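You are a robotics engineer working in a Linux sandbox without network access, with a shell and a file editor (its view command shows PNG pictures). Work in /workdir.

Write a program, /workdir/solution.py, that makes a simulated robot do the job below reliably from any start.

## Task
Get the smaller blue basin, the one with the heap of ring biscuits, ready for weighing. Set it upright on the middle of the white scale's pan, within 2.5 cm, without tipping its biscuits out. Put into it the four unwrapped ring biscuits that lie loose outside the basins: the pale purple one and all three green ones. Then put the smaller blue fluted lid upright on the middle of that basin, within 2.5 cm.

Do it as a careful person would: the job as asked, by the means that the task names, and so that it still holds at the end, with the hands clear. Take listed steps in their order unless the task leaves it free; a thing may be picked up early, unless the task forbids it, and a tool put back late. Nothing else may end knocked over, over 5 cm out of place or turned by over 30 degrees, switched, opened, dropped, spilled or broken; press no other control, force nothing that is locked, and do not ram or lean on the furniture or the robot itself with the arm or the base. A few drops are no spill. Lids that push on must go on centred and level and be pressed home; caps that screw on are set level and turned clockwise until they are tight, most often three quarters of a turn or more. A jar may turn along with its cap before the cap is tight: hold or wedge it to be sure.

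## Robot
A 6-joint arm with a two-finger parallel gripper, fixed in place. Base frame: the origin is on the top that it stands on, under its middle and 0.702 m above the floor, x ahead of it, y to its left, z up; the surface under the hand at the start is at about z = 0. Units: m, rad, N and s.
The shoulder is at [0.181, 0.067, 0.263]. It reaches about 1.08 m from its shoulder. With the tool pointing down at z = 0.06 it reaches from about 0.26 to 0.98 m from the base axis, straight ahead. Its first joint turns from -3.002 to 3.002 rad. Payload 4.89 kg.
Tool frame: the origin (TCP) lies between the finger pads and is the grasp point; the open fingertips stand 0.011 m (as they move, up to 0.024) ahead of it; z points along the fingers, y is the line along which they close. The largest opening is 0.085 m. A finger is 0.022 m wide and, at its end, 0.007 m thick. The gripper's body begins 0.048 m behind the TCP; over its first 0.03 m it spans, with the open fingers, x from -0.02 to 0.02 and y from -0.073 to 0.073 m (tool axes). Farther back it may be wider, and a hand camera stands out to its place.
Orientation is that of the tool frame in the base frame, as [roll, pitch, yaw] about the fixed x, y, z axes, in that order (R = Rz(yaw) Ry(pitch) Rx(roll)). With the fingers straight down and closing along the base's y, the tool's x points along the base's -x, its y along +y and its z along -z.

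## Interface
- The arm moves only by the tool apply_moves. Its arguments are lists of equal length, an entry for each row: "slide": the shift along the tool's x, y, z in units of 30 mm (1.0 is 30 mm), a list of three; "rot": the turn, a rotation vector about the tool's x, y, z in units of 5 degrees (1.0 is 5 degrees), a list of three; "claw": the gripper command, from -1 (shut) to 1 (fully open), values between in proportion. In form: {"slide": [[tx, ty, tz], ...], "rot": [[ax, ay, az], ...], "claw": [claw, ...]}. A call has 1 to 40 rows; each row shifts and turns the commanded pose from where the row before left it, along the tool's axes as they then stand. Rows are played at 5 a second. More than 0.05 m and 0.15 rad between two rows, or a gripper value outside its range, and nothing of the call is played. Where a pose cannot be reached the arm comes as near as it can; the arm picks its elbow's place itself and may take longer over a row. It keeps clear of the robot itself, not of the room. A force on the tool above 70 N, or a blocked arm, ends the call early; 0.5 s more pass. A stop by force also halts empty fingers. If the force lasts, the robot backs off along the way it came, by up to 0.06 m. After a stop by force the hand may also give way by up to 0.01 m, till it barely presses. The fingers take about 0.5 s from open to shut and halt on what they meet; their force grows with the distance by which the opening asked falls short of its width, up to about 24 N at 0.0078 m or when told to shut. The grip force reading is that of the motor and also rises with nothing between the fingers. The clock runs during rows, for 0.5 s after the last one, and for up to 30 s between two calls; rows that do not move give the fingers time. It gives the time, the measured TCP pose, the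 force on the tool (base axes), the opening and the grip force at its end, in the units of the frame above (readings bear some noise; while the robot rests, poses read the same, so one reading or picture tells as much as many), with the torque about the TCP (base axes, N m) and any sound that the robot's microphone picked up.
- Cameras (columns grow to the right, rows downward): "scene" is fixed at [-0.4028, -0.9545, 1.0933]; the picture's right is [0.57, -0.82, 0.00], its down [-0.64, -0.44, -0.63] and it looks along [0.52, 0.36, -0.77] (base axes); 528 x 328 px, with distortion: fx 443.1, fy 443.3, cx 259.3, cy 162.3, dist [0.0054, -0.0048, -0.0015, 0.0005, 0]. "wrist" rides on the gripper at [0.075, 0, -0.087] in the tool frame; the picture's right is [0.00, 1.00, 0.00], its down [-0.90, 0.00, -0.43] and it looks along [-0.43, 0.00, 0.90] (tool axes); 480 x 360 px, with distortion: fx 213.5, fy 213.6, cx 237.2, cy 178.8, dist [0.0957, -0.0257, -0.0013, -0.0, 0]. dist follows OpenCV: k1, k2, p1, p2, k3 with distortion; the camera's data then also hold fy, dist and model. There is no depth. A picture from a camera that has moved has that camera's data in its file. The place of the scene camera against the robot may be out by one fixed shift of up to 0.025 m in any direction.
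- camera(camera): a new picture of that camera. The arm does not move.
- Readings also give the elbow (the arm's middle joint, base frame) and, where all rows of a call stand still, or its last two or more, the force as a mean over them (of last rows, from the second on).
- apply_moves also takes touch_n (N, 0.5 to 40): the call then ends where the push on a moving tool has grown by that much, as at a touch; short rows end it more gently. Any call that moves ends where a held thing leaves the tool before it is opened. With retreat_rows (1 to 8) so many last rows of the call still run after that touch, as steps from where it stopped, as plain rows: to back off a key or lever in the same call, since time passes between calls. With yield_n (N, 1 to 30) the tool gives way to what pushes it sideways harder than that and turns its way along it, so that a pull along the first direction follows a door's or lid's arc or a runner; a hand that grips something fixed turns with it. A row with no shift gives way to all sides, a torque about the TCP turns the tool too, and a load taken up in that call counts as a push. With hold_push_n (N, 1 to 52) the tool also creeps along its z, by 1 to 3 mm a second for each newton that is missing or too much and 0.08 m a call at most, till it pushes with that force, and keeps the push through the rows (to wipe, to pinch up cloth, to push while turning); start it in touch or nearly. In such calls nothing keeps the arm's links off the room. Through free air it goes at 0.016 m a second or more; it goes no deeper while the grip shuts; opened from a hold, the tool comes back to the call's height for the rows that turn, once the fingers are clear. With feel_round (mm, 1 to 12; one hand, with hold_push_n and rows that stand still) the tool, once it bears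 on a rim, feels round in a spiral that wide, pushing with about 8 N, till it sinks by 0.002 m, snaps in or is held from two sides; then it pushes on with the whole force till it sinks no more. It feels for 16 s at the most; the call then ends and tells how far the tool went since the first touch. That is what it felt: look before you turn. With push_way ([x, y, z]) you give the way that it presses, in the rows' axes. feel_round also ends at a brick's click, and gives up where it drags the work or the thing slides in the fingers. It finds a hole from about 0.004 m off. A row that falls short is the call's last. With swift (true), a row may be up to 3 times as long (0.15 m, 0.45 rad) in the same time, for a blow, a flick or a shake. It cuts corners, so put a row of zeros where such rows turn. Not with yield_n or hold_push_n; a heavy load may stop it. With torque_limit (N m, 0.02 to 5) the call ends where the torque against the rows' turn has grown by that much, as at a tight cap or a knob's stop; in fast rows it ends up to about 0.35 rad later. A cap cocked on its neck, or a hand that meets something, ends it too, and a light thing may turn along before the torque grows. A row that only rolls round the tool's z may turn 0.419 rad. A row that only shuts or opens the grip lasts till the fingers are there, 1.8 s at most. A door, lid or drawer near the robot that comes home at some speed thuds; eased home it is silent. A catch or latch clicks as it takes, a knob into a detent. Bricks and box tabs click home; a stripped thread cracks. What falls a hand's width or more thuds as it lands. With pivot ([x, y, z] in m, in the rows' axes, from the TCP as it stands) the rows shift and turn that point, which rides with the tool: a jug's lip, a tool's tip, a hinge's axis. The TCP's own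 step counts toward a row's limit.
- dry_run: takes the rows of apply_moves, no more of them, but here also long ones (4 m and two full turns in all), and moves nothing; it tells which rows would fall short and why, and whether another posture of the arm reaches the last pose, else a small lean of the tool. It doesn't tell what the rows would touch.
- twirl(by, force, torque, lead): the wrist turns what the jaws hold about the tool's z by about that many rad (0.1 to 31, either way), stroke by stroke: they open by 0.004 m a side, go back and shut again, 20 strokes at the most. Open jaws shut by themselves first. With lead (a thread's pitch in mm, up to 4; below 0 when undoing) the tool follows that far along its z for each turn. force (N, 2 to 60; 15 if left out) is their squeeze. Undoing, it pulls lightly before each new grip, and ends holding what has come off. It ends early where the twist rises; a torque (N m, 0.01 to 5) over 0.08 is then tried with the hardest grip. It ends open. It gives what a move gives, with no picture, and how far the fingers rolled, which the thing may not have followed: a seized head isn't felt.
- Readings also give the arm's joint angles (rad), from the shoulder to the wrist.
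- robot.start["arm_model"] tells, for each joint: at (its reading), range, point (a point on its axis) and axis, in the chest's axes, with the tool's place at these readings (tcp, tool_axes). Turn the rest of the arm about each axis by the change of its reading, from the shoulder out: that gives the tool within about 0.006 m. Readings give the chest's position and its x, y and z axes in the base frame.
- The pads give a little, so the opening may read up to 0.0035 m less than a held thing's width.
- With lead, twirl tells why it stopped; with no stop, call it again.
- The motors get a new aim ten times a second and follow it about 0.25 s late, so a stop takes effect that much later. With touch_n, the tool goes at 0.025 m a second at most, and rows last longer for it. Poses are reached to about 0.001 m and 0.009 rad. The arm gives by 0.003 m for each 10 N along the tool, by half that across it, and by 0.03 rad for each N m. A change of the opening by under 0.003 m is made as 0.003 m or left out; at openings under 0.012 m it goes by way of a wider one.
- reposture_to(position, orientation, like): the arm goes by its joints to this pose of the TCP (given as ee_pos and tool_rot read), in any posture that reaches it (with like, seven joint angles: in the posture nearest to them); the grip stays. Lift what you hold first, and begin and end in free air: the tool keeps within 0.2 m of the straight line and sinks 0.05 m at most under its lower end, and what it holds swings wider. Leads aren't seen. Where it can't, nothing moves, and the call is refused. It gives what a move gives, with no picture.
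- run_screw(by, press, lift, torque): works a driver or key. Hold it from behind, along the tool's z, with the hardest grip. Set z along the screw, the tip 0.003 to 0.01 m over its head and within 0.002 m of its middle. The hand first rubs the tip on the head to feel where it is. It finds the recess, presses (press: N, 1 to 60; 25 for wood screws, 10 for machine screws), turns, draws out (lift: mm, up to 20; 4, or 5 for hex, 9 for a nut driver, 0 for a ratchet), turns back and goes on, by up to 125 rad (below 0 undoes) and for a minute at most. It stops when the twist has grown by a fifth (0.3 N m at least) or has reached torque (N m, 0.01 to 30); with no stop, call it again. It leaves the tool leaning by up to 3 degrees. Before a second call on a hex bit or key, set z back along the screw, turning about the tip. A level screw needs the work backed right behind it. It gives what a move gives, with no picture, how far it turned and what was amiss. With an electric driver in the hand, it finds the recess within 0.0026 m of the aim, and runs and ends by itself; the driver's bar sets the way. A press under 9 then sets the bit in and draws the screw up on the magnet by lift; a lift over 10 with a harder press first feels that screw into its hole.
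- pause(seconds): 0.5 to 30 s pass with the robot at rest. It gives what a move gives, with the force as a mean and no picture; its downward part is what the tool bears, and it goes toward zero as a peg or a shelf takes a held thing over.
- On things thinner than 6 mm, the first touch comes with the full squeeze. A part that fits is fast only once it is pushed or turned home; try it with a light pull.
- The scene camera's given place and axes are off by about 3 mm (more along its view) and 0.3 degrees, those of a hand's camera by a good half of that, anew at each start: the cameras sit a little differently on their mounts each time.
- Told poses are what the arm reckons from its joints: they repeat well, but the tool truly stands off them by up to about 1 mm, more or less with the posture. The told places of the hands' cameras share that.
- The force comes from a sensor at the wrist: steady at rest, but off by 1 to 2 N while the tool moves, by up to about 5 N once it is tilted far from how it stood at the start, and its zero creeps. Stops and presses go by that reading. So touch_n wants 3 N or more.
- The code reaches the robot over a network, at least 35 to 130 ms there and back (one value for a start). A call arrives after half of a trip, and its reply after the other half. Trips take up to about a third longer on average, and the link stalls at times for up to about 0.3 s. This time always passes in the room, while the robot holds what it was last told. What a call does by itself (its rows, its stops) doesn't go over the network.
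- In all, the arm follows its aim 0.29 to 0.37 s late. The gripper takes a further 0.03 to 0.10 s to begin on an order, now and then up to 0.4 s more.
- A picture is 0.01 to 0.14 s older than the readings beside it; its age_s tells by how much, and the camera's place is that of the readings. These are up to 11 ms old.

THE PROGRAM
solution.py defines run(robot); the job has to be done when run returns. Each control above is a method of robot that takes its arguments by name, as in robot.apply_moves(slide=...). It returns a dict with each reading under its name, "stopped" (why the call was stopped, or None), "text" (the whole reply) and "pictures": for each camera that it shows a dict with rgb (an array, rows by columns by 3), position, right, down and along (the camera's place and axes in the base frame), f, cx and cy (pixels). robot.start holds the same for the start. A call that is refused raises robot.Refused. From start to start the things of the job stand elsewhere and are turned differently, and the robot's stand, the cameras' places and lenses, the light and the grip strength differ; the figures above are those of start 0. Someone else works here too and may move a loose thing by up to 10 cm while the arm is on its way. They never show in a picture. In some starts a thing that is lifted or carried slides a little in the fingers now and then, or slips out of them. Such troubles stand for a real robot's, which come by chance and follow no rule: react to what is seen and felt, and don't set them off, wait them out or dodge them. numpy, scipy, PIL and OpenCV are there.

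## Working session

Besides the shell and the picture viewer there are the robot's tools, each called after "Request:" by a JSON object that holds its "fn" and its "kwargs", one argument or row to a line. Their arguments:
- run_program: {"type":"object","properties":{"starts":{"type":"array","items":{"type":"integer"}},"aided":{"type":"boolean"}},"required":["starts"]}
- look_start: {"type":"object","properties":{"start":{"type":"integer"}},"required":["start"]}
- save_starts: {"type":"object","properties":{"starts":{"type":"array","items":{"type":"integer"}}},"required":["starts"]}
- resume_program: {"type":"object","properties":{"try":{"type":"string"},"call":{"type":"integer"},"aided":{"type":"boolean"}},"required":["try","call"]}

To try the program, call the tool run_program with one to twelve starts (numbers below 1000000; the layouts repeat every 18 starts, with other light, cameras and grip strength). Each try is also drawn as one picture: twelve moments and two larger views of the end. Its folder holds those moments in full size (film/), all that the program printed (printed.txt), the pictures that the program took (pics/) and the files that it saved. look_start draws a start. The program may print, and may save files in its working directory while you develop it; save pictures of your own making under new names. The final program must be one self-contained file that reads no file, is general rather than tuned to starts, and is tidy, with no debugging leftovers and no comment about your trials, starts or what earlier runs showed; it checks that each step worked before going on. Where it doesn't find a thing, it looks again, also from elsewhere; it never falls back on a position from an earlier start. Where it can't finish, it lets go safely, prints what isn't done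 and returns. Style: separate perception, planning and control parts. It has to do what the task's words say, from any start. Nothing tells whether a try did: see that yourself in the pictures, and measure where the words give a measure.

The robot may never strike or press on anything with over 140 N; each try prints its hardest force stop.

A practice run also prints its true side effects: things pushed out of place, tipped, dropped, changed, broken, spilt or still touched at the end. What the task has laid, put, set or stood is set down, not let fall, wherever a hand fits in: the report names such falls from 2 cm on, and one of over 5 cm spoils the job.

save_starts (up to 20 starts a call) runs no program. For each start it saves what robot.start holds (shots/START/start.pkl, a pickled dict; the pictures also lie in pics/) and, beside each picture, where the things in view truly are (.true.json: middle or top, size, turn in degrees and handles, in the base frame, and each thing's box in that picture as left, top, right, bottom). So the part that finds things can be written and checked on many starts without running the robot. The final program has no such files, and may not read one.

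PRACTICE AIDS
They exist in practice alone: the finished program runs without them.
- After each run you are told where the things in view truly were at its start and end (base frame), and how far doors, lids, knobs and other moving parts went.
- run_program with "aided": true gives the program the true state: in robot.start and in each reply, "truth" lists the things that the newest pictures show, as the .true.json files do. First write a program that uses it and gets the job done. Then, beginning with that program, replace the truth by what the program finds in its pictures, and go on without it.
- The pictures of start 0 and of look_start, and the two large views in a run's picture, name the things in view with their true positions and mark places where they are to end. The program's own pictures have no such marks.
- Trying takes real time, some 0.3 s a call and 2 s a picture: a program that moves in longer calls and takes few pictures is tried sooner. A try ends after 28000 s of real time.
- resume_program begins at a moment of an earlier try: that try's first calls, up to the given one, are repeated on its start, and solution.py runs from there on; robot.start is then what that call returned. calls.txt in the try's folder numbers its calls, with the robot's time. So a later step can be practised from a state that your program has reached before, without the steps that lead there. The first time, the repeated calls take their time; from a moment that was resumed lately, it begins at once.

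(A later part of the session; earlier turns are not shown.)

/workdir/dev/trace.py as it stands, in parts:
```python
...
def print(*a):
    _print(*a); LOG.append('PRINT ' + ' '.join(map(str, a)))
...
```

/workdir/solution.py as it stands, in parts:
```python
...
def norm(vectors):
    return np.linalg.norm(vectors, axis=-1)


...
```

View /workdir/runs/066_start600278/film.png

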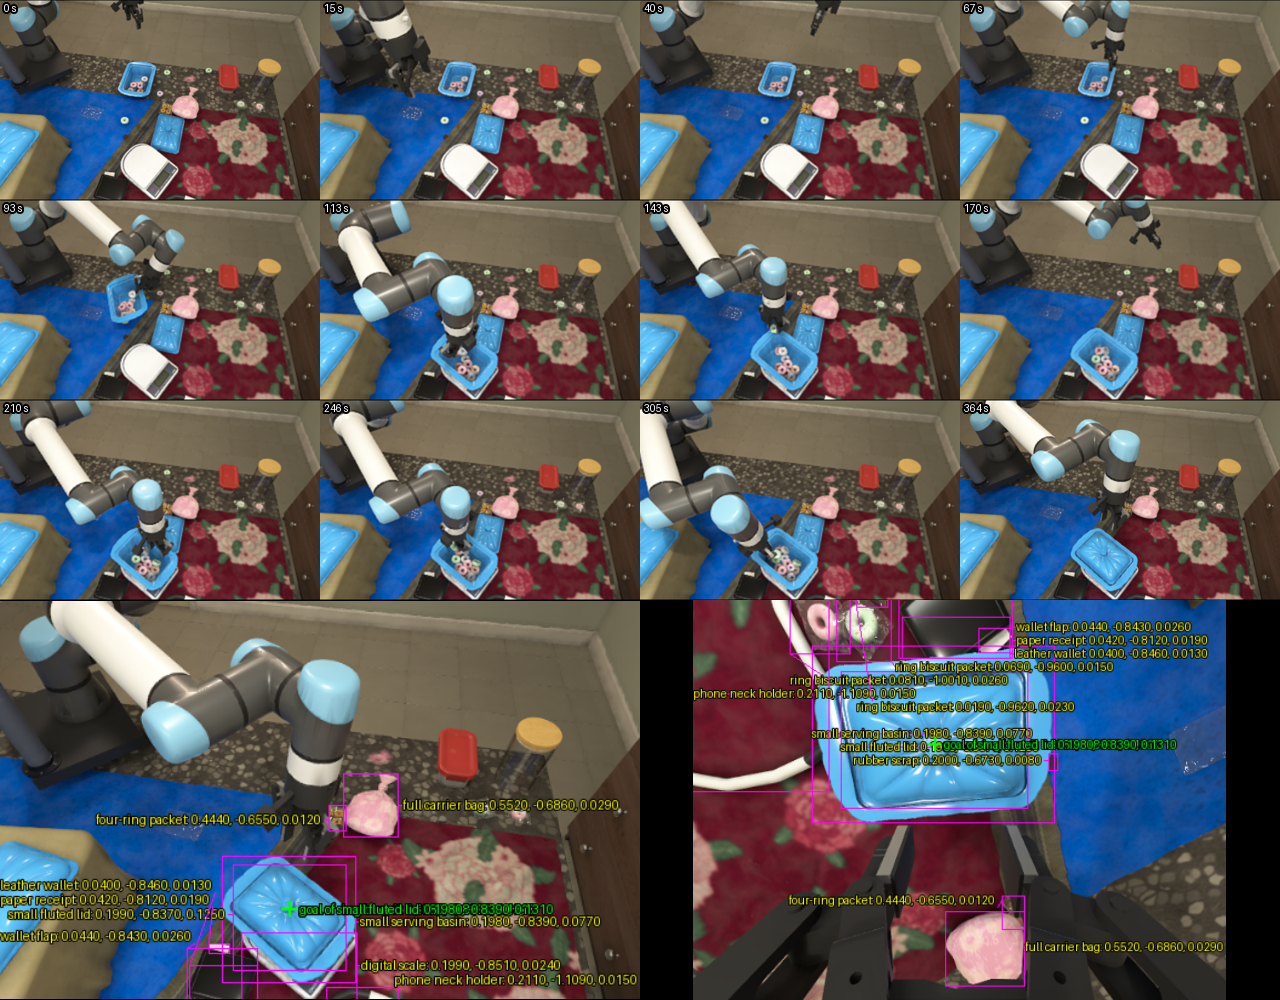

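```bash
cd /workdir; python3 - <<'E'
import cv2,numpy as np
d='runs/066_start600221/'
a=[cv2.resize(cv2.imread(d+f),(640,400)) for f in ('film/03_68s.png','film/04_87s.png')]
b=[cv2.resize(cv2.imread(d+f),(640,480)) for f in ('pics/039_wrist.png','pics/064_wrist.png')]
cv2.imwrite('view/t600221.png',np.vstack([np.hstack(a),np.hstack(b)]))
E
python3 - <<'E'
import numpy as np
R={600164:((.195,-.836),(.195,-.841),(.197,-.843)),600183:((.16,-.8),(.156,-.807),(.157,-.808)),600202:((.124,-.836),(.122,-.845),(.124,-.843)),600221:((.124,-.765),(.123,-.771),(.124,-.771)),600240:((.16,-.8),(.161,-.801),(.163,-.8)),600259:((.16,-.8),(.158,-.805),(.159,-.804)),600278:((.195,-.836),(.198,-.839),(.199,-.837)),600297:((.124,-.765),(.124,-.768),(.125,-.767)),600316:((.124,-.765),(.119,-.767),(.121,-.765)),600335:((.195,-.836),(.192,-.844),(.193,-.845))}
for s,(p,b,l) in R.items(): print(s,round(1e3*np.linalg.norm(np.subtract(p,b)),1),round(1e3*np.linalg.norm(np.subtract(b,l)),1))
E
grep -n -i -E "open\(|pickle|truth|start ?[0-9]|trial|debug|TODO" solution.py | head; wc -l solution.py; python3 -m pyflakes solution.py 2>&1 | head
```

```text
600164 5.0 2.8
600183 8.1 1.4
600202 9.2 2.8
600221 6.1 1.0
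600240 1.4 2.2
600259 5.4 1.4
600278 4.2 2.2
600297 3.0 1.4
600316 5.4 2.8
600335 8.5 1.4
1219:    def open(self, opening):
1515:        self.arm.open(self.BASIN_OPENING)
1531:        self.arm.open(self.RING_OPENING)
1563:        self.arm.open(self.LID_OPENING)
1641:        self.arm.open(opening)
1753 solution.py
python3.13: No module named pyflakes
```

View /workdir/view/t600221.png

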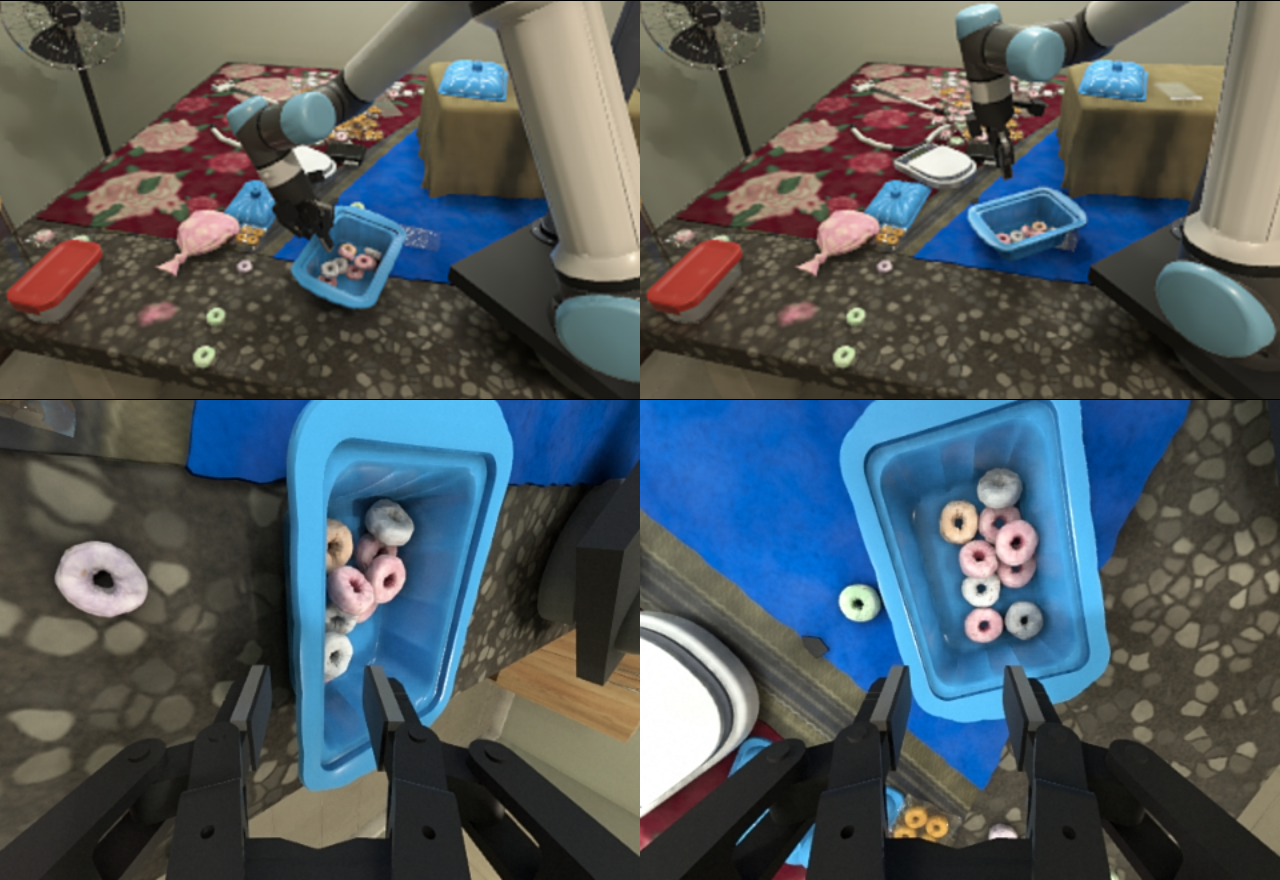

